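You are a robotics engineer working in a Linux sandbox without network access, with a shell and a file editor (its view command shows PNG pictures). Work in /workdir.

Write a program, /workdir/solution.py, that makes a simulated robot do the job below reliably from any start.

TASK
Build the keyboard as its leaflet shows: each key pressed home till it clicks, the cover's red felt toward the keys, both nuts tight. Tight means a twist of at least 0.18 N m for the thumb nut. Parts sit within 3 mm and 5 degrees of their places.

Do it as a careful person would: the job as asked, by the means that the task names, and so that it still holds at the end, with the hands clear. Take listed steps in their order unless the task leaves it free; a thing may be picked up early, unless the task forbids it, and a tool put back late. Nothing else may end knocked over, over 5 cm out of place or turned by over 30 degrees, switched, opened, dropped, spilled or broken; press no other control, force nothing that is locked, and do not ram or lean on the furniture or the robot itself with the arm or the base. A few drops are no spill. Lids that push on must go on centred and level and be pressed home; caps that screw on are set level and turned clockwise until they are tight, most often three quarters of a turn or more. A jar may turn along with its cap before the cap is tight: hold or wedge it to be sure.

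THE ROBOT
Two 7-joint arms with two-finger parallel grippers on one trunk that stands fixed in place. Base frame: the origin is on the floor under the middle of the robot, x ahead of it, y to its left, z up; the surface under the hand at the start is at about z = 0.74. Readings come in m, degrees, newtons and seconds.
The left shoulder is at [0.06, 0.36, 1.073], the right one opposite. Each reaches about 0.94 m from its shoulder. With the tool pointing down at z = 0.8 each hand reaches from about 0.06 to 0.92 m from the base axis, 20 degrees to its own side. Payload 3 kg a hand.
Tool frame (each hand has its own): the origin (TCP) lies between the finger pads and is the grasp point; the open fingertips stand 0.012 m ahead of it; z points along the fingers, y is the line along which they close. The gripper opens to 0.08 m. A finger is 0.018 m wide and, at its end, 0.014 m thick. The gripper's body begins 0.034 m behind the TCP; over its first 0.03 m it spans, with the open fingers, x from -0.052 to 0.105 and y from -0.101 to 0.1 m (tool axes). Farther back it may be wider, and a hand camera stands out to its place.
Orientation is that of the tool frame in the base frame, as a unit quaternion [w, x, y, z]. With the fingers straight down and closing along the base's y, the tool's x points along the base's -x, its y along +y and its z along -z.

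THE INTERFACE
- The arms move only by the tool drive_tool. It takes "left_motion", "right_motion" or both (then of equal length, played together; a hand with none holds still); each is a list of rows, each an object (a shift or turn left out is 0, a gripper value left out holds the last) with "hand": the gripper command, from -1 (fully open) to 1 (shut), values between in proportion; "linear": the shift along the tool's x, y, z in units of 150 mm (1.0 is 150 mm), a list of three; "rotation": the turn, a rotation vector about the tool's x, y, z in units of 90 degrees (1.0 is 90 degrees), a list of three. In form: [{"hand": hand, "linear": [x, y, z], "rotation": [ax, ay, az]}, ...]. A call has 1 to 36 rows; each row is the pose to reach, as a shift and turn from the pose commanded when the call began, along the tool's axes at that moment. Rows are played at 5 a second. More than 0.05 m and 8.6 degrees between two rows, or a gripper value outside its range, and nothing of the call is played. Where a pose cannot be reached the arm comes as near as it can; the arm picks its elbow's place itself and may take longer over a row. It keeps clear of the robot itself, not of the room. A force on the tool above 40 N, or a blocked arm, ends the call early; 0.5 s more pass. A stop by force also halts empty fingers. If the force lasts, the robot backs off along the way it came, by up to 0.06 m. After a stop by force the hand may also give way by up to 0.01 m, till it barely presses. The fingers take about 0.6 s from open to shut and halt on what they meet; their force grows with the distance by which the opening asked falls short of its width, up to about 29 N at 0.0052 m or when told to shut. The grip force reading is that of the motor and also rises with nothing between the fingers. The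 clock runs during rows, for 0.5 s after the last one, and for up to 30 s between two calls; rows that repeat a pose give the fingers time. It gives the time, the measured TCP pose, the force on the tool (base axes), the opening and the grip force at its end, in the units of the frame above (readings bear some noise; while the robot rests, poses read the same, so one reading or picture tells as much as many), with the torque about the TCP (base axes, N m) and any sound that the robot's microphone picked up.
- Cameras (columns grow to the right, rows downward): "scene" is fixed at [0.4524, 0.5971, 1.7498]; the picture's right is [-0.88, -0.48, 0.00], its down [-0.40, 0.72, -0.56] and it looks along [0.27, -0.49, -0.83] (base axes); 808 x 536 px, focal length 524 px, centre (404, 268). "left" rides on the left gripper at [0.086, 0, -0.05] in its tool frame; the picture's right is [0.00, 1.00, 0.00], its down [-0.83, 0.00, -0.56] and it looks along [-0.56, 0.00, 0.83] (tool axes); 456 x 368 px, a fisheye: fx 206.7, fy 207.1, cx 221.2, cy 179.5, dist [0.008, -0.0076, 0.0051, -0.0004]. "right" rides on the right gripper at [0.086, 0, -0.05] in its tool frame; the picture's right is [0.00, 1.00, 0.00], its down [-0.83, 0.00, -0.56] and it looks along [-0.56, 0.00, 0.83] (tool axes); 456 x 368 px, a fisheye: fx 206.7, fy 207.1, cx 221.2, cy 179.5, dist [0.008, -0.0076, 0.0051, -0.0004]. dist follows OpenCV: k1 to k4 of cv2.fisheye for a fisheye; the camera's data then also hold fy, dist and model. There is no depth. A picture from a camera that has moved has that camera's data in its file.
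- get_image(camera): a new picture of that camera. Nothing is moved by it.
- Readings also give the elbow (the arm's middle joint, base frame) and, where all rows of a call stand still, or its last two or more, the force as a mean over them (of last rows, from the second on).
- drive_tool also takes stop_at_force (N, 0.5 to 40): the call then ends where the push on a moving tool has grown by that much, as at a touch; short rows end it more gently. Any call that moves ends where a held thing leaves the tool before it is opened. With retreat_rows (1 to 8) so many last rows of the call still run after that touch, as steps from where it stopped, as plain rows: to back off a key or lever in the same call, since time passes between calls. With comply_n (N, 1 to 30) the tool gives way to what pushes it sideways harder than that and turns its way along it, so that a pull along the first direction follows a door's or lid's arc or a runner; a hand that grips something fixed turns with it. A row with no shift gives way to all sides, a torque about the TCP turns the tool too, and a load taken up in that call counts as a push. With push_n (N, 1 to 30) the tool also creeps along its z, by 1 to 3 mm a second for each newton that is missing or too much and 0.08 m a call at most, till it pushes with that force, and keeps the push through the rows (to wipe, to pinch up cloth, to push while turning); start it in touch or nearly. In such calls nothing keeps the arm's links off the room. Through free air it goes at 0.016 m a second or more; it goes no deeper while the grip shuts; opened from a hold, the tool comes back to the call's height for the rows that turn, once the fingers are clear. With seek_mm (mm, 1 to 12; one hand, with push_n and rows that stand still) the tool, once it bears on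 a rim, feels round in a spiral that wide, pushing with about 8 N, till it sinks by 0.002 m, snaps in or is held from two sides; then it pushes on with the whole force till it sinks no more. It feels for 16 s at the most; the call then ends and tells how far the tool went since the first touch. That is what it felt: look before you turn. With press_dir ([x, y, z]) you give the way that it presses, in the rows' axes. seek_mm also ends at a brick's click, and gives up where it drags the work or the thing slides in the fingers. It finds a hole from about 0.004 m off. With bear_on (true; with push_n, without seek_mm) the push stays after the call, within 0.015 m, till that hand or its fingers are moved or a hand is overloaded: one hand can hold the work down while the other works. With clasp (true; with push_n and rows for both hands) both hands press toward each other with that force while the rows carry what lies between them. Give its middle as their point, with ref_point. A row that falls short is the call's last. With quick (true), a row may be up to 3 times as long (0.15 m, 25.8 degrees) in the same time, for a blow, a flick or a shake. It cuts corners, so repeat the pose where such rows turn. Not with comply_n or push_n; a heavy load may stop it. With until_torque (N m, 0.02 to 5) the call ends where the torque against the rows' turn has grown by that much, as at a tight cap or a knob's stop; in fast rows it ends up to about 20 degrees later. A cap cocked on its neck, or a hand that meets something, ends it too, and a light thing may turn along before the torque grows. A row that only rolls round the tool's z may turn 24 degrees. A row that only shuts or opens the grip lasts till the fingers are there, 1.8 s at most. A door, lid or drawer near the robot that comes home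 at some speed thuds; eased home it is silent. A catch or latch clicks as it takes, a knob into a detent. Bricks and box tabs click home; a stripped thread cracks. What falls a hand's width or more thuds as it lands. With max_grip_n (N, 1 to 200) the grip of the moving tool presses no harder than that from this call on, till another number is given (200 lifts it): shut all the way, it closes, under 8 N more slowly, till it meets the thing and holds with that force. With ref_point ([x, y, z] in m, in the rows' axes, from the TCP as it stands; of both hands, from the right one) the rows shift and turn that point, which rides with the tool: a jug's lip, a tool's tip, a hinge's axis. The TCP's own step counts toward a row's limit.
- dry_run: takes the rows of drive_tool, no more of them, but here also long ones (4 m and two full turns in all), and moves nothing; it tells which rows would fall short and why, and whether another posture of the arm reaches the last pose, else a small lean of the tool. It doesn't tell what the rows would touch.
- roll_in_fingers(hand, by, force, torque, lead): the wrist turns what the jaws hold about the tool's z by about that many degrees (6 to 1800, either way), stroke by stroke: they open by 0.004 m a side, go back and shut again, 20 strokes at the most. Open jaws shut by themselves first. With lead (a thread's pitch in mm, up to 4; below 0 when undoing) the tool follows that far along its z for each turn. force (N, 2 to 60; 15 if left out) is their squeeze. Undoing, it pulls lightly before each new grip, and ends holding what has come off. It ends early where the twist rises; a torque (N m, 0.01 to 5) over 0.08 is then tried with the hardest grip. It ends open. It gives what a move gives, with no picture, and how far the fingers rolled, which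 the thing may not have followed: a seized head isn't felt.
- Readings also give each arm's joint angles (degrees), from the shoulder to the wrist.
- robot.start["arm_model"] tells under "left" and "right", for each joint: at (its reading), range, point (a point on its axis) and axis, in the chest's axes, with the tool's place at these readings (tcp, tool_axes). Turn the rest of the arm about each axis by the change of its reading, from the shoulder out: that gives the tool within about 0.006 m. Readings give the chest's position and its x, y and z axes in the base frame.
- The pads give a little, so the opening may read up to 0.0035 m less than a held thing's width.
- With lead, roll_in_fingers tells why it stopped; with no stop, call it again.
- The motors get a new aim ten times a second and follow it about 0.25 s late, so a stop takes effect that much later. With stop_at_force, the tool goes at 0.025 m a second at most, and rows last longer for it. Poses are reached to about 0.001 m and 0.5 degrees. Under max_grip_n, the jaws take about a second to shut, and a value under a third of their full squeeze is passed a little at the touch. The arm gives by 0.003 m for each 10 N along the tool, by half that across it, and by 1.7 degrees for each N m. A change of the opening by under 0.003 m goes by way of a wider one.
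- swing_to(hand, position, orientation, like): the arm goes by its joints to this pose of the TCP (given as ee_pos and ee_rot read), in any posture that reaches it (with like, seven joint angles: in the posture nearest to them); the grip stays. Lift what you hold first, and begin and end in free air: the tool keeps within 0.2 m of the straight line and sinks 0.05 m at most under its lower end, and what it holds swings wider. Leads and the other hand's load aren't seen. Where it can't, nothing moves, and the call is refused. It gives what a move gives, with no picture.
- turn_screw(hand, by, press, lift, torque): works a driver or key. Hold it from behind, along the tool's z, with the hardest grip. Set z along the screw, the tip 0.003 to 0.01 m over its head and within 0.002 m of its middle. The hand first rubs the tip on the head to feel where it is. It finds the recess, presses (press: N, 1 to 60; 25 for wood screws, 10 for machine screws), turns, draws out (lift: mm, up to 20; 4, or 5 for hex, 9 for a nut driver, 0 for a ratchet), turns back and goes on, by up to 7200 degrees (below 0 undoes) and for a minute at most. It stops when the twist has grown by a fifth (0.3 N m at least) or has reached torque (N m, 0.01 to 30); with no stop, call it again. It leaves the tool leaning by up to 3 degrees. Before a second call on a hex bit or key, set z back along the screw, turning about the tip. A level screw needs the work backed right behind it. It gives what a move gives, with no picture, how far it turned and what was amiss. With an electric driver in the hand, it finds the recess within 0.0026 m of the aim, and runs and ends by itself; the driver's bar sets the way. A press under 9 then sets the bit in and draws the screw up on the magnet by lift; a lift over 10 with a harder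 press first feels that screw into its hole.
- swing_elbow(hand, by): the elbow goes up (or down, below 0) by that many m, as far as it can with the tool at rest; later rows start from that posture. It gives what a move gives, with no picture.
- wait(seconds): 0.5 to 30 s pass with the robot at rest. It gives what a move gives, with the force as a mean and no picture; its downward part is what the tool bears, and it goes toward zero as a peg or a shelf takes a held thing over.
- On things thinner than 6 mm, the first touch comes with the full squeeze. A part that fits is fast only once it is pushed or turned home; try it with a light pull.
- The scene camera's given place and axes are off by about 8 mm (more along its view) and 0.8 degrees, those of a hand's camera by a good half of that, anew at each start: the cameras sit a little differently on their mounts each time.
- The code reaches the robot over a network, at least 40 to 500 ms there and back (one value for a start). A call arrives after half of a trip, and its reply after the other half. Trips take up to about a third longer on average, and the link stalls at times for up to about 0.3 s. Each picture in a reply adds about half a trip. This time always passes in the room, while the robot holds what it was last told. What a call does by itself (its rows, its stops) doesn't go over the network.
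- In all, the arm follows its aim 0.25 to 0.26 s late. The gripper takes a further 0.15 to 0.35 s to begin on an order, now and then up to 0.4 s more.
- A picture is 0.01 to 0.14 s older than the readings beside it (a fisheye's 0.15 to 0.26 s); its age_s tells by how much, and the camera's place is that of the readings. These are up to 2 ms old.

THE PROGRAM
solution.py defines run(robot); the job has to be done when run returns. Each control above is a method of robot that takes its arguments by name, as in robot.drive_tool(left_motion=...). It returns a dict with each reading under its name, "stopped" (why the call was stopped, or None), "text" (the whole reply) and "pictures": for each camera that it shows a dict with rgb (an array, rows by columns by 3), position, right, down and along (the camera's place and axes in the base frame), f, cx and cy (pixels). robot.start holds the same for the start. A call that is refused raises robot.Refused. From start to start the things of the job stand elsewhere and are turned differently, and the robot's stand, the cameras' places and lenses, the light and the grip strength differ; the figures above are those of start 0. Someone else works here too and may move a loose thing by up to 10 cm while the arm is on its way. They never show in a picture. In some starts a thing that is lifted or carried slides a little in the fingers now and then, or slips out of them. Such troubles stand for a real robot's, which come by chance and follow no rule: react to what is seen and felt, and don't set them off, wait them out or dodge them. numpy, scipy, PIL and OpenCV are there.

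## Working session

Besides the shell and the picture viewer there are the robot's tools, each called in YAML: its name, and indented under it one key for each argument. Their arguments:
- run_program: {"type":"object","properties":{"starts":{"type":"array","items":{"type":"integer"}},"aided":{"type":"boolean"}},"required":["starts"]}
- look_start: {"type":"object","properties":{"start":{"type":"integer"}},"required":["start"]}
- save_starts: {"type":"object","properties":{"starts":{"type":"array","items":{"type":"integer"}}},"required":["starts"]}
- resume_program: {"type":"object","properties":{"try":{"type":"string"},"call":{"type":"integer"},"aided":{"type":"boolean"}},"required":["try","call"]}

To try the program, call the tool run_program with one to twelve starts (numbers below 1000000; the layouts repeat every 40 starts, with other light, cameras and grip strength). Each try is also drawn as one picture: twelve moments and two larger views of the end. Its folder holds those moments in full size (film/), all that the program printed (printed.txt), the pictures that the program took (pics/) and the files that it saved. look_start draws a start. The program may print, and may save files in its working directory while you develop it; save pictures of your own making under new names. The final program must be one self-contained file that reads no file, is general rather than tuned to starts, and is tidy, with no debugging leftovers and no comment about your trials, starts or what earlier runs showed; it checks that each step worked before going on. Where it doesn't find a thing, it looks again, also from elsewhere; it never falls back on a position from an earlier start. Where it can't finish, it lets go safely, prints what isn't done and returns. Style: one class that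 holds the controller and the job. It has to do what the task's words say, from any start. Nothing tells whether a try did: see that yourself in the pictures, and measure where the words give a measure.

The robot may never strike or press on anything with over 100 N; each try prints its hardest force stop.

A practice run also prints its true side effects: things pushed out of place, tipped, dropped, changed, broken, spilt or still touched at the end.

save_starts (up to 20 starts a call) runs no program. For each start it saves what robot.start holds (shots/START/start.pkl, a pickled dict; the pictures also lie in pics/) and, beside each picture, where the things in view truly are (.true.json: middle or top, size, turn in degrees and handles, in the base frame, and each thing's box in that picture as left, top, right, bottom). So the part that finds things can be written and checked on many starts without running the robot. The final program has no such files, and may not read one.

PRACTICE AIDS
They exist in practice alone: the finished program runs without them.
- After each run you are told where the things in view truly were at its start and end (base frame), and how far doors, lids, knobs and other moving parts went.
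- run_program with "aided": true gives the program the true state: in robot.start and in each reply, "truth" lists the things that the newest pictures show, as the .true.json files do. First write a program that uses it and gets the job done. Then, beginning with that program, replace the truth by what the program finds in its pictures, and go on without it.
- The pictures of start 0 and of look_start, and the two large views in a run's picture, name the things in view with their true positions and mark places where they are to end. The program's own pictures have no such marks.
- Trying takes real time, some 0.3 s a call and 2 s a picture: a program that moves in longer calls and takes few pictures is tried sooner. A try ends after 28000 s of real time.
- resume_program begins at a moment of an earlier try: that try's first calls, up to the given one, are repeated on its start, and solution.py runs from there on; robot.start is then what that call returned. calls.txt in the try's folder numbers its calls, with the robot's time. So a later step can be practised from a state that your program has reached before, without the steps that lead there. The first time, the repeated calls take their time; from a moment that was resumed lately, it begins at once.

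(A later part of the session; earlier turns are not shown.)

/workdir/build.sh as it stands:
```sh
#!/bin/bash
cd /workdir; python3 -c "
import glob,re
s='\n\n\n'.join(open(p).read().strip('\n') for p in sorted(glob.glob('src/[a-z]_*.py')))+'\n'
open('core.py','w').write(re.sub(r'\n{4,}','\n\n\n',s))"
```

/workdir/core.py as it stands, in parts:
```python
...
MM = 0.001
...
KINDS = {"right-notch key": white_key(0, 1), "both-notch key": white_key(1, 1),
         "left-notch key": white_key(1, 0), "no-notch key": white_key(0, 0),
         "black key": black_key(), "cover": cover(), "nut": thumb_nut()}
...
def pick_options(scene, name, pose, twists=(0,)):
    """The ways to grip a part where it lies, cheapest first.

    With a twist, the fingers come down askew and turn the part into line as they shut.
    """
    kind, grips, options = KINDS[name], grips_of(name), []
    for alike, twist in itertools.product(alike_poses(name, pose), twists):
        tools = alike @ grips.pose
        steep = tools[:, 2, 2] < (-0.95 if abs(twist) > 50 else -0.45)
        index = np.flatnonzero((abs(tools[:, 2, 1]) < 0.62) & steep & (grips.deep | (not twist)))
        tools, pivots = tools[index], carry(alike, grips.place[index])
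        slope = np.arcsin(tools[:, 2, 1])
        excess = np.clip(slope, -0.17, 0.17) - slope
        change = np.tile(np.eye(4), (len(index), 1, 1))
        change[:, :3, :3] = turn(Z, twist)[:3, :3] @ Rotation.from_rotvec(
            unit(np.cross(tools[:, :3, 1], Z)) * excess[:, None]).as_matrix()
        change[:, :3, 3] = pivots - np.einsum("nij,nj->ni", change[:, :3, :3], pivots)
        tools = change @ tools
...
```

View /workdir/v/end2.png

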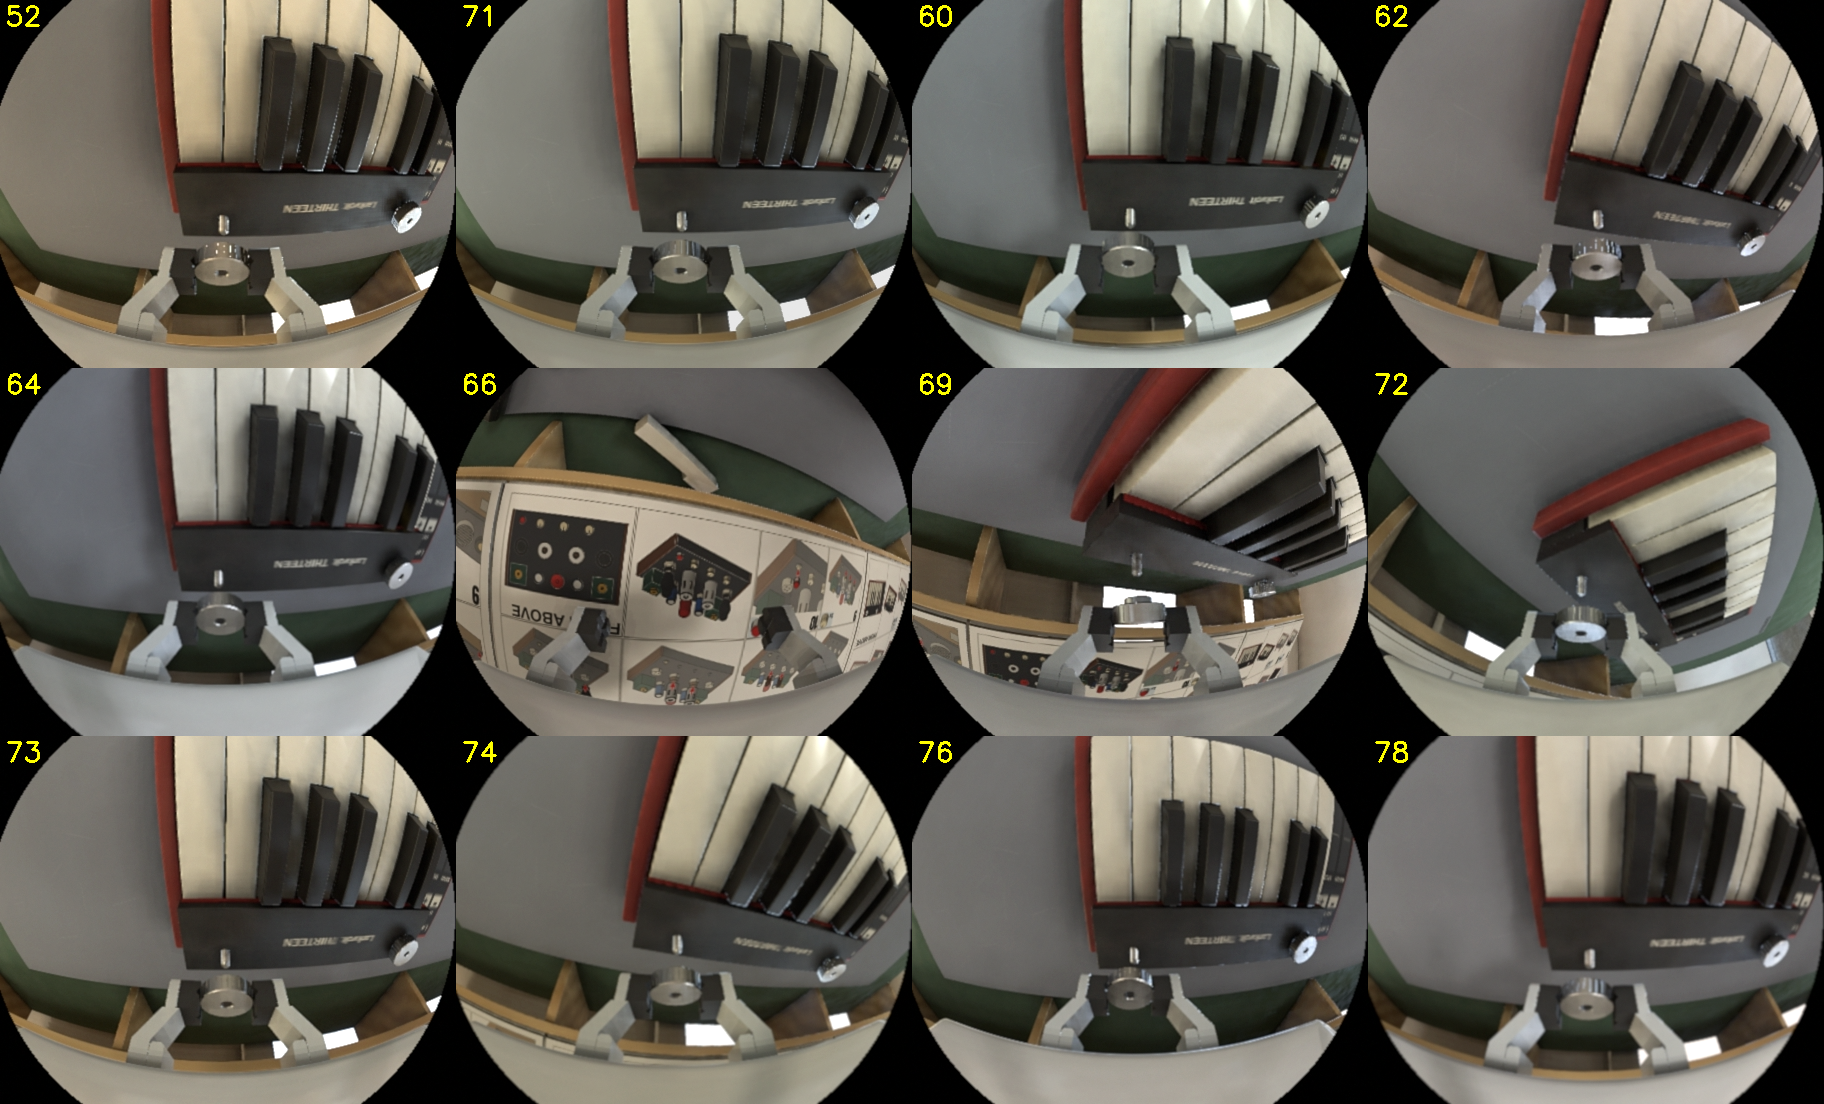

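```bash
cd /workdir; sed -n 1,81p src/h_plan.py; grep -n "twist" src/*.py | grep -v "^src/h_plan.py:\(8[0-9]\|9[0-9]\|1[01][0-9]\|12[0-3]\):"; sed -n 2370,2425p solution.py
```

```text
# ---------------------------------------------------------------- grips and what to do with them

PITCHES = [0] + [sign * pitch for pitch in (8, 16, 24, 31, 38, 43, 48, 58) for sign in (1, -1)]
DEPTHS = {"white": (4.2, 5.5, 10, 14), "black": (5, 10, 14.5, 16.5, 28), "cover": (8,), "nut": (6.5, 9.5)}
LEAST_ROOM, RELEASE = 1.2 * MM, 7 * MM
HOME, NUT_HOME = 1.4 * MM, 2.4 * MM    # how far from its seat's height a part may be felt and still be home
LONGEST_PUSH, PUSH_GAP = 55 * MM, 4 * MM
MANNERS = {"push": 1, "tip": 2, "drag": 3.5}    # the ways to move a part without gripping it, and their costs
BRINK = 165 * MM    # behind this line a part is in danger of falling between the board and the leaflets' stand
TWISTS = (25, -25, 45, -45, 60, -60)

FACES = [np.eye(4), turn(X, 90), turn(X, -90), turn(X, 180), turn(Y, 90), turn(Y, -90)]
# How a part may be set down on its way, and how far from that it may lean and still fall into it.
RESTS = {"white": [(np.eye(4), 0), (turn(Y, -90), 0)],
         "black": [(np.eye(4), 0), (np.eye(4), 14), (turn(X, 90), 0)],
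         "cover": [(np.eye(4), 0)],
         "nut": [(np.eye(4), 0), (np.eye(4), 16), (turn(Y, 90), 0), (turn(Y, 90), 8)]}


@functools.cache
def grips_of(name):
    """All grips of a kind of part: the tool's pose in the part's axes, and how good each is."""
    kind, found = KINDS[name], []
    pad = box(np.linspace(-9, 9, 13), [0], np.linspace(-7, 12.4, 14))
    for axis, sides, place, size in kind.holds:
        width = size @ axis
        for side, flip, pitch, depth in itertools.product(sides, (1, -1), PITCHES, DEPTHS[kind.family]):
            pose = np.eye(4)
            pose[:3, :3] = np.array([np.cross(flip * axis, -side), flip * axis, -side]).T
            pose = pose @ turn(Y, pitch)
            offsets = carry(pose, pad)
            level = offsets @ side - (offsets @ side).min()
            touching = level <= depth * MM
            pose[:3, 3] = (place - offsets[touching].mean(axis=0)
                           + side * (abs(size @ side) / 2 - depth * MM + level[touching].mean()))
            lever = np.linalg.norm((place - kind.middle) * (1 - axis) * (1 - abs(side)))
            cost = (lever / (0.2 * kind.size.max()) + abs(pitch) / 40 + 12 / touching.sum() + (depth < 5)
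                    + 2 * (width > 0.07))
            # A black key lies square in the fingers only where they reach below its tapered top.
            shallow = depth - 18 * abs(np.sin(np.radians(pitch)))
            square = {"white": lever < 26 * MM, "black": depth + shallow > 25.5}.get(kind.family, True)
            final = square and side[2] > 0.9 and abs(pitch) < 35 and width < 0.07
            # To turn a part, both edges of a finger must meet it, and so low that it does not topple.
            deep = shallow > max(1.5, (abs(size @ side) - 0.8 * kind.size @ axis) / MM)
            found.append((pose, width, cost, place, final, deep))
    pose, width, cost, place, final, deep = map(np.array, zip(*found))
    keep = np.concatenate([room_from(kind.shape, np.eye(4), pose[i:i + 100], width[i:i + 100] + 2 * MM) > 0
                           for i in range(0, len(pose), 100)])
    return Record(pose=pose[keep], width=width[keep], cost=cost[keep], place=place[keep], final=final[keep],
                  deep=deep[keep])


def alike_poses(name, pose):
    """The poses in which a part would look and fit the same."""
    if name == "nut":
        level = pose @ turn(Z, heading(pose[2, :2]))
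        return [level @ turn(Z, spin) for spin in range(0, 180, 15)]
    return [pose]


def way_out(chart, hand, tool, opening, shape, pose, load=None):
    """The shift that takes the hand well clear of a part and of all else, also with a load; or None."""
    shares = np.array([0.05, 0.1, 0.2, 0.35, 0.5, 0.75, 1])
    for length, wanted, slant in itertools.product((55 * MM, 44 * MM), (14 * MM, 5 * MM), (0, 0.2, 0.45, 0.8)):
        offset = unit(Z - slant * chart.case[:3, 0]) * length
        tools = np.array([shift(offset * share) @ tool for share in shares])
        if ((room(chart, tools, opening) > np.maximum(LEAST_ROOM, wanted * shares ** 2)).all()
                and arm_strain(hand, tools).max() < np.inf and room_from(shape, pose, tools, opening).min() > 0
                and (load is None or lifts_freely(chart, place_points(np.array([tool, *tools]), load)))):
            return offset
    return None


def lifts_freely(chart, points):
    """Whether a load's points, place by place on their way up, run into nothing."""
    above = (points[..., 2] - height_at(chart.heights, points)).min(axis=1)
    return above.min() > min(above[0], 0) - 3 * MM and stand_distance(chart.case, points[1:]).min() > 2 * MM


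src/h_plan.py:187:def moves_toward(scene, name, pose, seat, rests, twists=(0,), direct=True):
src/h_plan.py:193:    grips, options = grips_of(name), pick_options(scene, name, pose, twists)
src/h_plan.py:235:    for twists in ((0,), TWISTS):
src/h_plan.py:236:        for move in moves_toward(scene, name, pose, seat, rests, twists, direct):
src/i_job.py:773:        It is run down with a light grip, and tightened with a firm one till the twist stops three strokes in a row.
src/i_job.py:864:        """Takes a hand away from what it is close to, and sets a twisted arm straight."""
        spins = np.linspace(0, degrees, 2 + int(abs(degrees) / pace))[1:]
        poses = [shift(axis + lead * spin / 360 * Z) @ turn(Z, spin) @ shift(-axis) @ self.tool(hand) for spin in spins]
        return self.drive(hand, self.rows(hand, poses + poses[-1:]), **options)

    def screw_down(self, seat, travel):
        """Turns the held nut clockwise, stroke by stroke, till it is tight; it has about travel to go down.

        It is run down with a light grip, and tightened with a firm one till the twist stops three strokes in a row.
        """
        hand, axis = self.held.hand, (self.case @ seat)[:3, 3]
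        start, opening = self.tool(hand), self.held.width + NUT_PLAY
        low, high = self.turning_range(hand, axis)
        high = min(high, max(low + 180, 0))
        low, spin, turned, firm, stops = max(low, high - 180), 0, 0, False, 0
        if high - low < 20:
            self.rise(hand, 30 * MM * Z)
            raise Setback("there is no room to turn the nut with this grip")
        while True:
            self.open_to(hand, 0, max_grip_n=200 if firm else 12)
            if not self.held and abs(self.width(hand) - 24.5 * MM) > 3.5 * MM:
                self.open_to(hand, opening)
                self.rise(hand, 30 * MM * Z)
                raise Setback("the nut is not on its stud")
            before = self.tool(hand)
            if firm:
                growth = max(TIGHT - self.state[f"{hand}_moment"][2], 0.1)
                stopped = self.swing(hand, axis, max(low - spin, -100), 3, until_torque=growth)
            else:
                stopped = self.swing(hand, axis, low - spin, 16, THREAD_PITCH, quick=True, until_torque=0.1)
            stroke = (upright_yaw(before) - upright_yaw(self.tool(hand)) + 10) % 360 - 10
            turned, stops = turned + stroke, stops + 1 if firm and stopped else 0
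            firm = stopped or turned > THREAD_TURNS * 360
            if self.held:
                part = self.let_go(NUT_PLAY, self.case @ seat, perched=True)
            else:
                self.open_to(hand, opening)
            if stops == 3 or turned > 2 * THREAD_TURNS * 360:
                self.rise(hand, 30 * MM * Z)
                if stops < 3:
                    raise Setback("the nut does not get tight")
                return part
            if self.swing(hand, axis, high - spin + stroke, 22, quick=True):
                raise Setback("the fingers met something beside the nut")
            spin, sunk = high, min(THREAD_PITCH * turned / 360, travel)
            self.align(hand, shift(axis - sunk * Z) @ turn(Z, spin) @ shift(-axis) @ start, 0.9 * MM)

    def install(self, name, seat):
        """Puts the held part in its place and makes sure that it is home."""
        hand, height = self.held.hand, self.lower_in(seat)
        if name == "nut":
            part = self.screw_down(seat, height)
        else:
            part = self.let_go(RELEASE, self.case @ seat, perched=True)
            self.rise(hand, 18 * MM * Z)
        self.press_home(part, seat)
```

```bash
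cd /workdir; sed -n 158,330p src/h_plan.py; cat t24.py; cat runs/025_start66/printed.txt
```

```text
    for place in chart.shunned:
        costs += 3 * (np.linalg.norm(spots - place, axis=1) < radius + 0.06)
    chosen = []
    for spot in spots[np.argsort(costs)]:
        if len(chosen) < 6 and all(np.linalg.norm(spot - other) > 0.08 for other in chosen):
            chosen.append(spot)
    return chosen


def set_down_options(scene, name, hand, rest, slack, grips, widths, near):
    """Poses in which a part can come to rest on a face, and for each grip the tool's pose and cost."""
    kind = KINDS[name]
    corners = carry(rest, kind.shape.corners)
    lying, radius = shift(-corners[:, 2].min() * Z) @ rest, np.linalg.norm(corners[:, :2], axis=1).max()
    holds = []
    for grip in grips:
        tool = rest @ grip
        eased = turn(tool[:3, 1], -slack * np.sign(tool[2, 0])) @ rest
        holds.append(shift(-carry(eased, kind.shape.corners)[:, 2].min() * Z) @ eased @ grip)
    places = np.array([shift(spot) @ turn(Z, yaw) for spot in free_spots(scene, near, max(radius + 6 * MM, 0.04))
                       for yaw in range(0, 360, 30)]).reshape(-1, 4, 4)
    tools = (places[:, None] @ np.array(holds)).reshape(-1, 4, 4)
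    costs = arm_strain(hand, tools) + 1 + tools[:, 2, 2] + np.linalg.norm(tools[:, :3, 3] - near, axis=1) / 0.3
    chosen = np.flatnonzero(costs < np.inf)
    openings = np.minimum(np.tile(widths, len(places))[chosen] + 10 * MM, OPEN)
    costs[chosen[room(scene.chart, tools[chosen], openings) < LEAST_ROOM]] = np.inf
    return places @ lying, tools.reshape(-1, len(grips), 4, 4), costs.reshape(-1, len(grips))


def moves_toward(scene, name, pose, seat, rests, twists=(0,), direct=True):
    """Yields moves that bring a part nearer to its seat, the best first.

    A move is a pick with a goal: the seat itself, or a place from where the part can go on,
    resting in one of the ways that come earlier in rests.
    """
    grips, options = grips_of(name), pick_options(scene, name, pose, twists)
    final = [option for option in options if direct and option.square and grips.final[option.index]]
    if final:
        index = sorted({option.index for option in final})
        seating = seat_options(scene, name, seat, grips.pose[index], grips.width[index])
        costs = [option.cost + seating[option.hand][0][index.index(option.index)] for option in final]
        for i in np.argsort(costs)[:8]:
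            if costs[i] < np.inf:
                option = final[i]
                spin = seating[option.hand][1][index.index(option.index)]
                yield Record(**{**vars(option), "cost": costs[i]}, goal=None, carries=1,
                             release=seat @ turn(Z, spin) @ grips.pose[option.index])
    for count, (rest, slack) in enumerate(rests):
        held, candidates, found = rest @ grips.pose, [], []
        fitting = (held[:, 2, 2] < -0.45) & (abs(held[:, 2, 1]) < 0.2) & (abs(held[:, 2, 0]) * 45 >= slack)
        for hand in SIDE:
            usable = {option.index: option for option in options[::-1] if option.hand == hand and fitting[option.index]}
            usable = sorted(usable.values(), key=lambda option: option.cost + 2 * held[option.index, 2, 2])[:30]
            if usable:
                index = [option.index for option in usable]
                goals, tools, costs = set_down_options(scene, name, hand, rest, slack, grips.pose[index],
                                                       grips.width[index], pose[:3, 3])
                costs = costs + [option.cost for option in usable]
                candidates += [Record(**{**vars(usable[row.argmin()]), "cost": row.min()},
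                                      goal=goal, release=tool[row.argmin()])
                               for goal, tool, row in zip(goals, tools, costs) if row.min() < np.inf]
        earlier = [other for other in rests[:count] if not np.allclose(other[0], rest)]
        for move in sorted(candidates, key=lambda candidate: candidate.cost)[:12]:
            onward = next(moves_toward(scene, name, move.goal, seat, earlier), None)
            if onward:
                move.cost, move.carries = move.cost + onward.cost, onward.carries + 1
                found.append(move)
            if len(found) == (3 if scene.thorough else 1):
                break
        yield from sorted(found, key=lambda move: move.cost)


def good_moves(scene, name, pose, seat, direct=True):
    """Yields the moves that the hand can also get to and away from, the best first."""
    rests, as_it_lies = RESTS[KINDS[name].family], max(FACES, key=lambda face: face[2, :3] @ pose[2, :3])
    if not any(np.allclose(rest, as_it_lies) for rest, _ in rests):
        rests = rests + [(as_it_lies, 0)]
    for twists in ((0,), TWISTS):
        for move in moves_toward(scene, name, pose, seat, rests, twists, direct):
            load = carry(inverse(grips_of(name).pose[move.index]), KINDS[name].shape.points)
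            move.lift = way_out(scene.chart, move.hand, move.tool, move.opening, KINDS[name].shape, move.part, load)
            if move.lift is not None:
                yield move


# ---------------------------------------------------------------- pushing a part to where it can be gripped

def pushes_of(chart, kind, pose):
    """Yields pushes against a part's ends and sides, and drags on its top, each with the pose that should come of it."""
    points, middle, rearward = carry(pose, kind.shape.points), carry(pose, kind.middle), chart.case[:3, 0]
    long = unit(pose[:3, 0] * [1, 1, 0]) if kind.family != "nut" else rearward
    half, foot = np.ptp(points @ long) / 2, points[:, 2].min()
    across, ends = np.cross(Z, long), (0,) if kind.family == "nut" else (0, half - 12 * MM, 12 * MM - half)
    choices = [(manner, sign * long, steer, 0, (30, 55, 90, 140, 200))
               for manner, steer in (("push", 0), ("push", 0.14), ("drag", 0)) for sign in (1, -1)]
    choices += [("push", sign * across, 0, end, (18, 30, 45)) for sign in (1, -1) for end in ends]
    tall = np.ptp(points[:, 2]) > 1.6 * np.ptp(points @ across)
    choices += [("tip" if tall else "drag", sign * across, 0, 0, (25, 45)) for sign in (1, -1)]
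    # What lies partly on the board rides up over its edge; what lies wholly on it hardly follows a drag.
    over_board = height_at(chart.heights, points) > BOARD_Z - MM
    floor, brink = BOARD_Z * (over_board.mean() > 0.15), max(chart.case[:3, 3] @ rearward + BRINK, middle @ rearward + 2 * MM)
    for manner, facing, steer, end, lengths in choices:
        aside, way = np.cross(Z, facing), unit(facing - steer * rearward)
        faces = points[abs((points - middle - end * long) @ aside) < 14 * MM]
        faces = faces[faces @ facing < (faces @ facing).min() + 2 * MM]
        contact, start = (faces.min(axis=0) + faces.max(axis=0)) / 2 * [1, 1, 0] + faces[:, 2].max() * Z, pose
        if manner == "drag":
            contact = middle * [1, 1, 0] + top_of(assembled([(kind.shape, pose)]), middle[None])[0] * Z
        elif manner == "tip":
            edge = (middle + way * np.ptp(points @ way) / 2) * [1, 1, 0] + foot * Z
            start = shift(edge - 25 * MM * way) @ turn(aside, 90) @ shift(-edge) @ pose
        elif tall and abs(way @ long) < 0.5:
            contact[2] = foot + 11.5 * MM
        for length in np.array(lengths) * MM:
            if end:
                pivot = middle - 0.42 * half ** 2 / end * long
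                degrees = np.degrees(np.arctan(length / ((pivot - contact) @ aside)))
                steps = [shift(pivot) @ turn(Z, degrees * s) @ shift(-pivot) @ pose for s in np.linspace(0, 1, 8)]
            else:
                steps = [shift(way * length * s) @ (start if length * s > 24 * MM else pose) for s in np.linspace(0, 1, 8)]
            swept = place_points(np.array(steps), kind.shape.points)
            clearance = (np.maximum(swept[..., 2], floor) - height_at(chart.heights, swept)).min(axis=1)
            farthest = carry(steps[-1], kind.middle) if half > 45 * MM else middle + length * way
            if clearance.min() < min(clearance[0], 0) - 3 * MM or farthest @ rearward > brink:
                break
            cost = MANNERS[manner] + 5.5 * (manner == "drag") * over_board.mean() + length / 0.12 + 3 * steer
            yield Record(manner=manner, facing=facing, way=way, contact=contact, length=length, outcome=steps[-1],
                         cost=cost, may_jam=kind.family == "white" and manner == "push" and abs(way @ long) < 0.5)


@functools.cache
def pusher_poses(on_top):
    """Tool poses and openings that put a fingertip before a top edge at the origin, to push along x; or on it."""
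    found = []
    for yaw, skew, pitch, side in itertools.product(range(0, 360, 90), (0, 13, -13), PITCHES[:-2], (0, 1, -1)):
        tool, opening = turn(Z, yaw + skew) @ POINTING_DOWN @ turn(Y, pitch), abs(side) * OPEN
        tips = carry(tool, np.vstack([(FINGER_POINTS + opening / 2 * Y) * [1, s, 1] for s in (1, -1) if s * side >= 0]))
        cost = abs(pitch) / 40 + abs(skew) / 10 + abs(side)
        if on_top:
            tip = tips[tips[:, 2] < tips[:, 2].min() + 0.1 * MM].mean(axis=0)
            found.append((shift(2 * MM * Z - tip) @ tool, opening, cost))
        for dip, offset in () if on_top else itertools.product((9, 5), (0, 6, -6)):
            low = tips[tips[:, 2] < tips[:, 2].min() + (dip + 1) * MM]
            tip = [low[:, 0].max(), low[low[:, 0] > low[:, 0].max() - 4 * MM, 1].mean(), low[:, 2].min()]
            found.append((shift(np.array([-PUSH_GAP / MM, offset, -dip]) * MM - tip) @ tool, opening,
                          cost + (dip < 6) + abs(offset) / 8))
    return [np.array(column) for column in zip(*found)]


def jams(push, tools):
    """Whether what is pushed would wedge itself under fingers that lean over it."""
    return push.may_jam * (tools[..., :3, 2] @ push.way < -0.2)


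def place_pusher(scene, kind, pose, push):
    """Gives a push the best hand, opening and starting pose; says whether there is any."""
    chart, (tools, openings, costs) = scene.chart, pusher_poses(push.manner == "drag")
    tools = shift(push.contact) @ turn(Z, heading(push.facing)) @ tools
    push.stroke = push.way * (min(push.length, LONGEST_PUSH) + PUSH_GAP)
    strains = {hand: np.maximum(arm_strain(hand, tools), arm_strain(hand, shift(push.stroke) @ tools)) for hand in SIDE}
    costs = costs + np.minimum(*strains.values()) + 4 * jams(push, tools)
    for miss in scene.misses:
        costs[np.linalg.norm(tools[:, :3, 3] - miss[:3, 3], axis=1) < 8 * MM] = np.inf
    palm_free = stand_distance(chart.case, place_points(tools, np.vstack(HAND_BODY))).min(axis=1) > 0
    for order in np.array_split(np.argsort(np.where(palm_free, costs, np.inf))[:np.sum(palm_free & (costs < np.inf))], 8):
        for share in (0, 1, 0.75, 0.5, 0.25):
            order = order[room(chart, shift(push.stroke * share) @ tools[order], openings[order]) > LEAST_ROOM]
        order = order[room_from(kind.shape, pose, shift(PUSH_GAP * push.way) @ tools[order], openings[order]) > -2 * MM]
        for i in order[:12]:
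            push.hand, push.tool, push.opening = min(SIDE, key=lambda hand: strains[hand][i]), tools[i], openings[i]
            push.lift = way_out(chart, push.hand, push.tool, push.opening, kind.shape, pose)
            if push.lift is not None:
                return True
from t23 import *
def study(n):
    C,parts=truth_parts(n); out=[]
    for p in parts:
        fam=KINDS[p.name].family; si={'white':2,'black':11,'cover':13,'nut':14}[fam]; t=time.time()
        DR[0]=0; sc=scene_for(n,p,parts,C,si); m=next(good_moves(sc,p.name,p.pose,C@STEPS[si][1]),None); tag=''
        loc=inverse(C)@p.pose; desc=f'{fam} xy {np.round(loc[:2,3]*1000)} yaw {heading(loc[:3,0]):.0f} tilt {p.t["tilt"]}'
        if m is None:
            sc=scene_for(n,p,parts,C,0); tag='E'; pose=p.pose
            for k in range(9):
                m=next(good_moves(sc,p.name,pose,C@STEPS[si][1]),None)
                if m: break
                if not DR[0] and loc[0,3]>0.08 and abs(loc[1,3]-0.022)<0.17: DR[0]=1; tag+=' DRAW'; sc=scene_for(n,p,parts,C,0); continue
                q=best_push(sc,p.name,pose,C@STEPS[si][1]); sc.pushed_from.append(pose)
                if q is None: break
                tag+=f' {q.manner}({heading(q.way):.0f},{q.length*1000:.0f},L{q.tool[:3,2]@q.way:.1f})'
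                pose=q.outcome if q.length<=LONGEST_PUSH+1e-6 else shift(q.way*LONGEST_PUSH)@pose
                pose=settle(KINDS[p.name],pose,sc.chart.heights)
        if m is None: out.append(f'NONE {desc} {tag} {time.time()-t:.0f}s |')
        elif len(tag)>1: out.append(f'[{desc} {tag} {m.carries} tw {m.twist} {time.time()-t:.0f}s]')
        elif m.carries>1 or tag or m.twist: out.append(f'{fam[0]}{m.carries}{tag}{"t" if m.twist else ""}')
    print(n,' '.join(out),flush=True)
for n in map(int,sys.argv[1:]): study(n)
Setback: the fingers did not get the left-notch key squarely
Setback: no way to get at the left-notch key
Setback: the left-notch key is no longer where it was
Setback: the left-notch key is no longer where it was
Setback: the left-notch key is no longer where it was
Setback: the left-notch key is no longer where it was
Setback: the left-notch key is no longer where it was
Setback: the left-notch key is no longer where it was
Setback: the left-notch key is no longer where it was
Setback: the left-notch key is no longer where it was
Setback: the left-notch key is no longer where it was
Setback: the left-notch key is no longer where it was
Setback: the left-notch key is no longer where it was
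Setback: the left-notch key is no longer where it was
Setback: the left-notch key is no longer where it was
Setback: the left-notch key is no longer where it was
Setback: the left-notch key is no longer where it was
Setback: the left-notch key is no longer where it was
Setback: the left-notch key is no longer where it was
Setback: the left-notch key is no longer where it was
Setback: the left-notch key is no longer where it was
Setback: the left-notch key is no longer where it was
Setback: the left-notch key is no longer where it was
Setback: the left-notch key is no longer where it was
Setback: the left-notch key is no longer where it was
Setback: the left-notch key is no longer where it was
Setback: the left-notch key is no longer where it was
Setback: the left-notch key is no longer where it was
Setback: the left-notch key is no longer where it was
Setback: the left-notch key is no longer where it was
Setback: the left-notch key is no longer where it was
Setback: the left-notch key is no longer where it was
Setback: the left-notch key is no longer where it was
Setback: the left-notch key is no longer where it was
Setback: the left-notch key is no longer where it was
Setback: the left-notch key is no longer where it was
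Setback: the left-notch key is no longer where it was
Setback: the left-notch key is no longer where it was
Setback: the left-notch key is no longer where it was
Setback: the left-notch key is no longer where it was
Setback: the left-notch key is no longer where it was
Setback: the left-notch key is no longer where it was
Setback: the left-notch key is no longer where it was
Setback: the left-notch key is no longer where it was
Setback: the left-notch key is no longer where it was
Setback: the left-notch key is no longer where it was
Setback: the left-notch key is no longer where it was
Setback: the left-notch key is no longer where it was
Setback: the left-notch key is no longer where it was
Setback: the left-notch key is no longer where it was
Setback: the left-notch key is no longer where it was
Setback: the left-notch key is no longer where it was
Setback: the left-notch key is no longer where it was
Setback: the left-notch key is no longer where it was
Setback: the left-notch key is no longer where it was
Setback: the left-notch key is no longer where it was
Setback: the no-notch key does not click this way round
Setback: the left-notch key is no longer where it was
Setback: the left-notch key is no longer where it was
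Setback: the left-notch key is no longer where it was
Setback: the left-notch key is no longer where it was
Setback: the right-notch key is no longer where it was
Setback: the left-notch key is no longer where it was
Setback: the left-notch key is no longer where it was
Setback: the left-notch key is no longer where it was
Setback: the left-notch key is no longer where it was
Setback: the left-notch key is no longer where it was
Setback: the left-notch key is no longer where it was
Setback: the left-notch key is no longer where it was
Setback: the left-notch key is no longer where it was
Setback: the left-notch key is no longer where it was
Setback: the left-notch key is no longer where it was
Setback: the left-notch key is no longer where it was
Stopped: gave up on the left-notch key. Not done: left-notch key, black key, black key, black key, black key, black key, cover, nut, nut.
```

```bash
cd /workdir; export OMP_NUM_THREADS=1 OPENBLAS_NUM_THREADS=1; grep -n "holds" src/*.py | head; python3 - <<'E'
from core import *
for n in KINDS:
    k=KINDS[n]
    if k.family=='white':
        print(n,np.round(k.middle*1000),np.round(k.size*1000))
        for a,s,p,z in k.holds: print('   ',a,np.round(p*1000),np.round(z*1000))
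E
cat tw.py; timeout 100 python3 tw.py | tail -50
```

```text
src/c_kit.py:12:def part_kind(family, shade, shape, holds, holes=()):
src/c_kit.py:20:                  holds=[(axis, sides, np.array(place) * MM, np.array(size) * MM)
src/c_kit.py:21:                         for axis, sides, place, size in holds])
src/c_kit.py:30:        holds=[(axis, (side, -side), (x, y, 0), (0, w, 18))
src/c_kit.py:39:        holds=[(axis, (side, -side), (x, 0, 0), (0, 11, 30))
src/c_kit.py:48:        holds=[(X, (Z,), (0, y, 0), (48, 0, 10)) for y in (23.5, 0, -25, 50, -45, 82, -66)],
src/c_kit.py:56:    return part_kind("nut", "shiny", shape, holds=[(Y, (Z, -Z), (x, 0, 2.5), (0, 25, 8)) for x in (0, -3, 3)]
src/e_case.py:66:    A sighting holds a hand, its camera's given pose, and the case's pose as that camera saw it.
src/h_plan.py:27:    for axis, sides, place, size in kind.holds:
src/h_plan.py:172:    holds = []
right-notch key [-5.  2. -0.] [120.  22.  18.]
    [0. 1. 0.] [-4.  3.  0.] [ 0. 16. 18.]
    [0. 1. 0.] [14.  3.  0.] [ 0. 16. 18.]
    [0. 1. 0.] [32.  3.  0.] [ 0. 16. 18.]
    [0. 1. 0.] [48.  3.  0.] [ 0. 16. 18.]
    [0. 1. 0.] [-32.   0.   0.] [ 0. 22. 18.]
    [0. 1. 0.] [-49.   0.   0.] [ 0. 22. 18.]
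    [0. 0. 1.] [-4.  3.  0.] [ 0. 16. 18.]
    [0. 0. 1.] [14.  3.  0.] [ 0. 16. 18.]
    [0. 0. 1.] [32.  3.  0.] [ 0. 16. 18.]
    [0. 0. 1.] [48.  3.  0.] [ 0. 16. 18.]
    [0. 0. 1.] [-32.   0.   0.] [ 0. 22. 18.]
    [0. 0. 1.] [-49.   0.   0.] [ 0. 22. 18.]
both-notch key [-13.  -0.  -0.] [120.  22.  18.]
    [0. 1. 0.] [-4.  0.  0.] [ 0. 10. 18.]
    [0. 1. 0.] [14.  0.  0.] [ 0. 10. 18.]
    [0. 1. 0.] [32.  0.  0.] [ 0. 10. 18.]
    [0. 1. 0.] [48.  0.  0.] [ 0. 10. 18.]
    [0. 1. 0.] [-32.   0.   0.] [ 0. 22. 18.]
    [0. 1. 0.] [-49.   0.   0.] [ 0. 22. 18.]
    [0. 0. 1.] [-4.  0.  0.] [ 0. 10. 18.]
    [0. 0. 1.] [14.  0.  0.] [ 0. 10. 18.]
    [0. 0. 1.] [32.  0.  0.] [ 0. 10. 18.]
    [0. 0. 1.] [48.  0.  0.] [ 0. 10. 18.]
    [0. 0. 1.] [-32.   0.   0.] [ 0. 22. 18.]
    [0. 0. 1.] [-49.   0.   0.] [ 0. 22. 18.]
left-notch key [-5. -2. -0.] [120.  22.  18.]
    [0. 1. 0.] [-4. -3.  0.] [ 0. 16. 18.]
    [0. 1. 0.] [14. -3.  0.] [ 0. 16. 18.]
    [0. 1. 0.] [32. -3.  0.] [ 0. 16. 18.]
    [0. 1. 0.] [48. -3.  0.] [ 0. 16. 18.]
    [0. 1. 0.] [-32.   0.   0.] [ 0. 22. 18.]
    [0. 1. 0.] [-49.   0.   0.] [ 0. 22. 18.]
    [0. 0. 1.] [-4. -3.  0.] [ 0. 16. 18.]
    [0. 0. 1.] [14. -3.  0.] [ 0. 16. 18.]
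    [0. 0. 1.] [32. -3.  0.] [ 0. 16. 18.]
    [0. 0. 1.] [48. -3.  0.] [ 0. 16. 18.]
    [0. 0. 1.] [-32.   0.   0.] [ 0. 22. 18.]
    [0. 0. 1.] [-49.   0.   0.] [ 0. 22. 18.]
no-notch key [ 0. -0. -0.] [120.  22.  18.]
    [0. 1. 0.] [-4.  0.  0.] [ 0. 22. 18.]
    [0. 1. 0.] [14.  0.  0.] [ 0. 22. 18.]
    [0. 1. 0.] [32.  0.  0.] [ 0. 22. 18.]
    [0. 1. 0.] [48.  0.  0.] [ 0. 22. 18.]
    [0. 1. 0.] [-32.   0.   0.] [ 0. 22. 18.]
    [0. 1. 0.] [-49.   0.   0.] [ 0. 22. 18.]
    [0. 0. 1.] [-4.  0.  0.] [ 0. 22. 18.]
    [0. 0. 1.] [14.  0.  0.] [ 0. 22. 18.]
    [0. 0. 1.] [32.  0.  0.] [ 0. 22. 18.]
    [0. 0. 1.] [48.  0.  0.] [ 0. 22. 18.]
    [0. 0. 1.] [-32.   0.   0.] [ 0. 22. 18.]
    [0. 0. 1.] [-49.   0.   0.] [ 0. 22. 18.]
from core import *
import glob,re
for f in sorted(glob.glob('runs/01[5-9]_*/log.txt')+glob.glob('runs/02[0-4]_*/log.txt')):
    L=open(f).read().split('\n')
    for i,l in enumerate(L):
        m=re.search(r'#(\d+) +pick <(.*?) \[(.*?)\].*<move (\w+) \[(.*?)\] yaw (\S+) lean (\d+) op \d+ tw (-?[1-9]\d*)',l)
        if not m: continue
        v=np.array(m[3].split(),float); P=shift(v[:3]*MM)@turn(v[3:]); t=carry(inverse(P),np.array(m[5].split(),float)*MM)/MM; res='?'; w=''
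        for x in L[i+1:i+30]:
            if 'max_grip_n' in x: w=re.search(r'F (\[.*?\]).* w (\S+)',x).groups()
            if 'SETBACK' in x: res='FAIL '+x.split(':')[-1][:30]; break
            if 'fit_held' in x: res='ok '+x.split('fit_held')[1][:48]; break
        print(f[6:8]+'_'+f[14:16],m[1],m[2][:5],'tilt %.0f'%angle(P[:3,2],Z),'tw',m[8],'lean',m[7],'x %.0f'%t[0],w and w[1],re.sub(' +',' ',res))
15_5/ 68 right tilt 0 tw -60 lean 24 x -32 0.1 FAIL the fingers did not get the r
15_5/ 94 right tilt 0 tw -45 lean 24 x -33 21.9 ok SLID 0.71 [-6.1 -0.1 1.1 -0. -0.5 0.2] | d [
15_5/ 514 black tilt 90 tw 45 lean 31 x -2 11.9 FAIL the fingers did not get the b
17_11 141 left- tilt 7 tw 45 lean 31 x -4 16.0 ok SLID 0.67 [-4.2 -0. -2.7 0. 6.4 0.1] | d [
17_11 878 black tilt 0 tw 45 lean 16 x -3 11.6 ok SLID 0.72 [ 2.4 0.2 -0.3 0. 5.4 0.3] | d [
17_11 1487 black tilt 0 tw -45 lean 16 x -3 11.6 ok 0.76 [-0. -0.8 0. 0.1 0. -0.7] | d [ 0.3
17_18 197 black tilt 0 tw 60 lean 24 x -22 0.2 FAIL the fingers did not get the b
17_18 701 left- tilt 9 tw -45 lean 17 x -3 15.8 ok SLID 0.76 [ 2. -0.5 -0.4 0.6 0.4 -1.1] | d [
17_2/ 280 left- tilt 0 tw -45 lean 8 x 32 15.8 ok SLID 0.63 [-5.6 0.1 -0.9 -0. -0.8 0.2] | d [
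17_28 1150 black tilt 0 tw 60 lean 8 x -4 11.6 ok SLID 0.35 [-2.9 -0.5 -0.1 -0.2 0.3 -0.6] | d [
17_6/ 211 right tilt 0 tw -45 lean 16 x -50 22.2 ok SLID 0.38 [12.8 -0. 0.7 0. 1.1 -0. ] | d [
17_8/ 181 black tilt 0 tw -60 lean 24 x 13 0.5 FAIL the fingers did not get the b
17_9/ 373 both- tilt 0 tw 60 lean 8 x 32 9.6 ok SLID 0.56 [-6.7 -0. -2.5 -0. -4.8 -0. ] | d [
19_10 911 both- tilt 8 tw -45 lean 23 x -6 9.7 ok 0.89 [ 0.3 0.4 0.2 -0.1 0. -0.2] | d [ 0.7
19_18 123 black tilt 0 tw 60 lean 16 x -21 11.8 ok SLID 0.49 [ 2.4 -0. -3. 0. 8.4 0. ] | d [
19_18 570 left- tilt 8 tw -45 lean 17 x -3 16.0 ok SLID 0.82 [ 1.5 -0.4 -0.9 0.1 2.5 -0.3] | d [
19_2/ 307 left- tilt 0 tw -45 lean 8 x 32 15.7 ok SLID 0.70 [-7. 0. 0.4 -0. 1.4 -0. ] | d [
19_9/ 259 both- tilt 0 tw 60 lean 8 x 32  FAIL the hand touched something on
19_9/ 308 both- tilt 0 tw 45 lean 0 x 32 8.4 ok SLID 0.79 [-8.2 -0.2 0.4 0. -0.4 -0.1] | d [
21_10 470 both- tilt 8 tw -25 lean 16 x -6 10.0 ok 0.90 [-1. -0.6 -0.4 0. -0.1 0.1] | d [ 1.1
21_12 248 left- tilt 0 tw -45 lean 24 x -33 22.0 ok SLID 0.70 [-2.9 0. 0.6 -0. 1.6 -0. ] | d [
21_12 645 black tilt 0 tw -25 lean 16 x -5 12.1 ok 0.40 [0.2 0.9 0.1 0. 0. 0. ] | d [ 2. 1.3 
21_12 1056 black tilt 11 tw 25 lean 5 x 12 11.8 ok 0.58 [-0.4 -1. 0.1 -0. -0. 0. ] | d [ 1.1
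21_13 141 black tilt 0 tw -60 lean 16 x -21 11.6 ok SLID 0.66 [ 2.8 -0. -2.7 0. 8.6 -0. ] | d [
21_13 333 both- tilt 0 tw 60 lean 8 x -32 46.5 FAIL the fingers did not get the b
21_13 382 both- tilt 0 tw 45 lean 8 x -4 9.6 ok SLID 0.74 [3.4 0.9 0.6 0. 0.1 0. ] | d [0.4 1.
21_13 1274 black tilt 17 tw -25 lean 46 x -3 11.8 FAIL the fingers did not get the b
21_15 231 both- tilt 0 tw -45 lean 24 x -33 22.0 ok 0.60 [-0.5 0.1 -0.3 -0. -0.1 -0. ] | d [ 5.6
21_15 535 left- tilt 8 tw 25 lean 24 x 16 15.6 ok 0.45 [ 0. -0. -0. 0. 0. -0.] | d [ 1.7 -1.5 
21_17 177 left- tilt 0 tw -60 lean 8 x 32 15.3 ok 0.21 [ 0. -1. 0. 0. 0. 0.] | d [-22.9 -10.
21_19 550 black tilt 0 tw -45 lean 16 x -22 11.9 ok SLID 0.62 [16.7 0. 0.3 -0. 2.4 -0. ] | d [
21_28 1735 black tilt 0 tw -60 lean 8 x -4 11.9 ok 0.45 [-0.5 1. -0.1 -0. -0.1 -0. ] | d [ 3.8
22_10 483 both- tilt 0 tw 60 lean 16 x 32 9.5 ok SLID 0.55 [-17.6 -0. 0.5 0. -0.4 -0. ]
22_21 240 left- tilt 0 tw 60 lean 16 x 33 15.4 ok SLID 0.57 [ 1.3 0. 8.8 -0. -5.1 -0. ] | d [
22_23 380 left- tilt 0 tw -60 lean 8 x 48 0.0 FAIL the fingers did not get the l
22_23 413 left- tilt 0 tw 45 lean 16 x 15 15.9 ok SLID 0.68 [ 4.5 -0.1 0.7 0. 0.4 -0.1] | d [
22_23 467 right tilt 0 tw 60 lean 16 x -5 15.8 ok 0.71 [ 0.1 0.3 0.9 -0.1 1.3 -0.2] | d [-0.2
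22_25 248 both- tilt 0 tw 45 lean 24 x 15 9.4 ok 0.53 [ 0.4 0.4 -0.2 0.1 0.1 -0.2] | d [ 1.2
22_30 129 left- tilt 0 tw -45 lean 24 x 33 15.9 ok 0.57 [-0.5 0. 0.3 -0. -0.1 0. ] | d [-0.6
22_30 386 both- tilt 0 tw 60 lean 16 x -50 46.8 FAIL the fingers did not get the b
22_30 434 both- tilt 0 tw 60 lean 0 x -32 46.2 FAIL the fingers did not get the b
22_30 465 both- tilt 0 tw 45 lean 0 x -32 22.0 ok SLID 0.70 [-6.1 -0. -0.1 -0. 0.2 0.2] | d [
22_37 606 black tilt 0 tw 45 lean 24 x -1 11.9 FAIL the fingers did not get the b
22_39 251 both- tilt 0 tw 60 lean 16 x 33 9.2 ok SLID 0.89 [-1.6 0.1 6.8 0. 3. 0. ] | d [
22_7/ 551 left- tilt 0 tw -60 lean 16 x 49 0.1 FAIL the fingers did not get the l
22_7/ 676 left- tilt 1 tw -60 lean 8 x 33 15.0 ok SLID 0.61 [-18.9 0. 1.6 -0. 0.3 -0. ]
24_67 684 black tilt 90 tw -45 lean 16 x -5 28.7 ok SLID 0.55 [-14.9 -0.5 0.5 -0. 0.2 0.6]
24_79 380 both- tilt 0 tw 45 lean 24 x 15 9.4 ok SLID 0.54 [-12.7 0.1 1.9 -0. 5.1 0.1]
24_79 899 black tilt 90 tw 45 lean 16 x -3 28.8 ok SLID 0.45 [-2.7 -1. -1.3 0. 0.1 -0.2]
```

```bash
cd /workdir; export OMP_NUM_THREADS=1 OPENBLAS_NUM_THREADS=1; grep -n "\.deep" src/*.py; cat t23.py | head -30; mkdir -p old && cp core.py t23.py t24.py old/; python3 - <<'E'
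p='src/h_plan.py'; s=open(p).read()
a='''            found.append((pose, width, cost, place, final, deep))
    pose, width, cost, place, final, deep = map(np.array, zip(*found))'''
b='''            # Fingers that come too much askew slip off a key's tail, and jam across what is wide.
            twist = deep * (25 if place[0] > 40 * MM else 45 if width > 20 * MM else 60)
            found.append((pose, width, cost, place, final, twist))
    pose, width, cost, place, final, twist = map(np.array, zip(*found))'''
assert a in s; s=s.replace(a,b)
a='deep=deep[keep])'; assert a in s; s=s.replace(a,'most_twist=twist[keep])')
a='(grips.deep | (not twist))'; assert a in s; s=s.replace(a,'(grips.most_twist >= abs(twist))')
open(p,'w').write(s)
E
./build.sh; cmp solution.py final_a.py && echo solution untouched
(timeout 200 python3 t24.py 26 12 22 38 7 5 > /tmp/a.txt 2>&1 &) ; timeout 200 python3 t24.py 21 23 25 30 39 13 > /tmp/b.txt 2>&1; sleep 3; cat /tmp/a.txt /tmp/b.txt
```

```text
src/h_plan.py:91:        index = np.flatnonzero((abs(tools[:, 2, 1]) < 0.62) & steep & (grips.deep | (not twist)))
from t21 import *
import collections; DR=[0]
def scene_for(n,p,parts,C,si):
    H=draw_heights([(FURNITURE,C),(CASE_BULK,C@shift(-0.04*X*DR[0]))]+[(KINDS[q.name].shape,q.pose) for q in parts if q is not p]+[(KINDS[k].shape,C@s) for k,s in STEPS[:si]])
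    return Record(chart=make_chart(H,C),thorough=False,misses=[],pushed_from=[])
solution untouched
26 [white xy [158.  59.] yaw -92 tilt 0 E DRAW push(-2,18,L0.4) 2 tw -45 2s] b2 b2
12 w3 w2 [white xy [142.  77.] yaw 88 tilt 0 E DRAW push(-2,18,L0.3) 2 tw -45 2s] b2t b2 b2
22 w2 w3 [white xy [121. 154.] yaw 92 tilt 0 E DRAW 2 tw 45 1s] w2t b2 b2t [black xy [ 159. -413.] yaw 109 tilt 0 E tip(-161,45,L-0.5) 2 tw 0 1s]
38 [white xy [139. -57.] yaw -91 tilt 0 E DRAW push(-99,90,L-0.0) 2 tw -60 2s] b2
21 [white xy [153. 142.] yaw 83 tilt 0 E DRAW push(-105,200,L-0.1) 2 tw -60 2s] b3
23 [white xy [172. 218.] yaw -83 tilt 0 E push(105,90,L-0.1) push(97,30,L0.0) push(7,30,L0.6) 2 tw 45 10s] [white xy [124.  40.] yaw 90 tilt 0 E DRAW 2 tw -60 1s]
25 c2 [white xy [161.  93.] yaw 83 tilt 0 E DRAW push(-97,55,L0.0) push(-7,18,L0.6) 2 tw -45 4s]
30 w3 [white xy [138. 366.] yaw -88 tilt 0 E push(2,18,L0.1) 2 tw -60 2s] [white xy [147.  77.] yaw -94 tilt 0 E DRAW push(-4,18,L0.4) 2 tw -45 1s] [black xy [ 142. -399.] yaw 179 tilt 104 E drag(179,90,L-0.4) push(179,55,L-0.1) 3 tw 0 4s] b2
39 w2 [white xy [142.  98.] yaw 94 tilt 0 E DRAW push(4,30,L0.5) 2 tw 45 2s] [black xy [158. -20.] yaw 116 tilt 0 E DRAW 2 tw -25 1s] b2
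13 w2t w2 b2Et [black xy [ 176. -376.] yaw -73 tilt 17 E tip(-163,25,L-0.7) 3 tw -45 2s] b2 b2 [nut xy [-100. -381.] yaw -49 tilt 90 E push(-90,18,L-0.0) 2 tw 0 2s]
```

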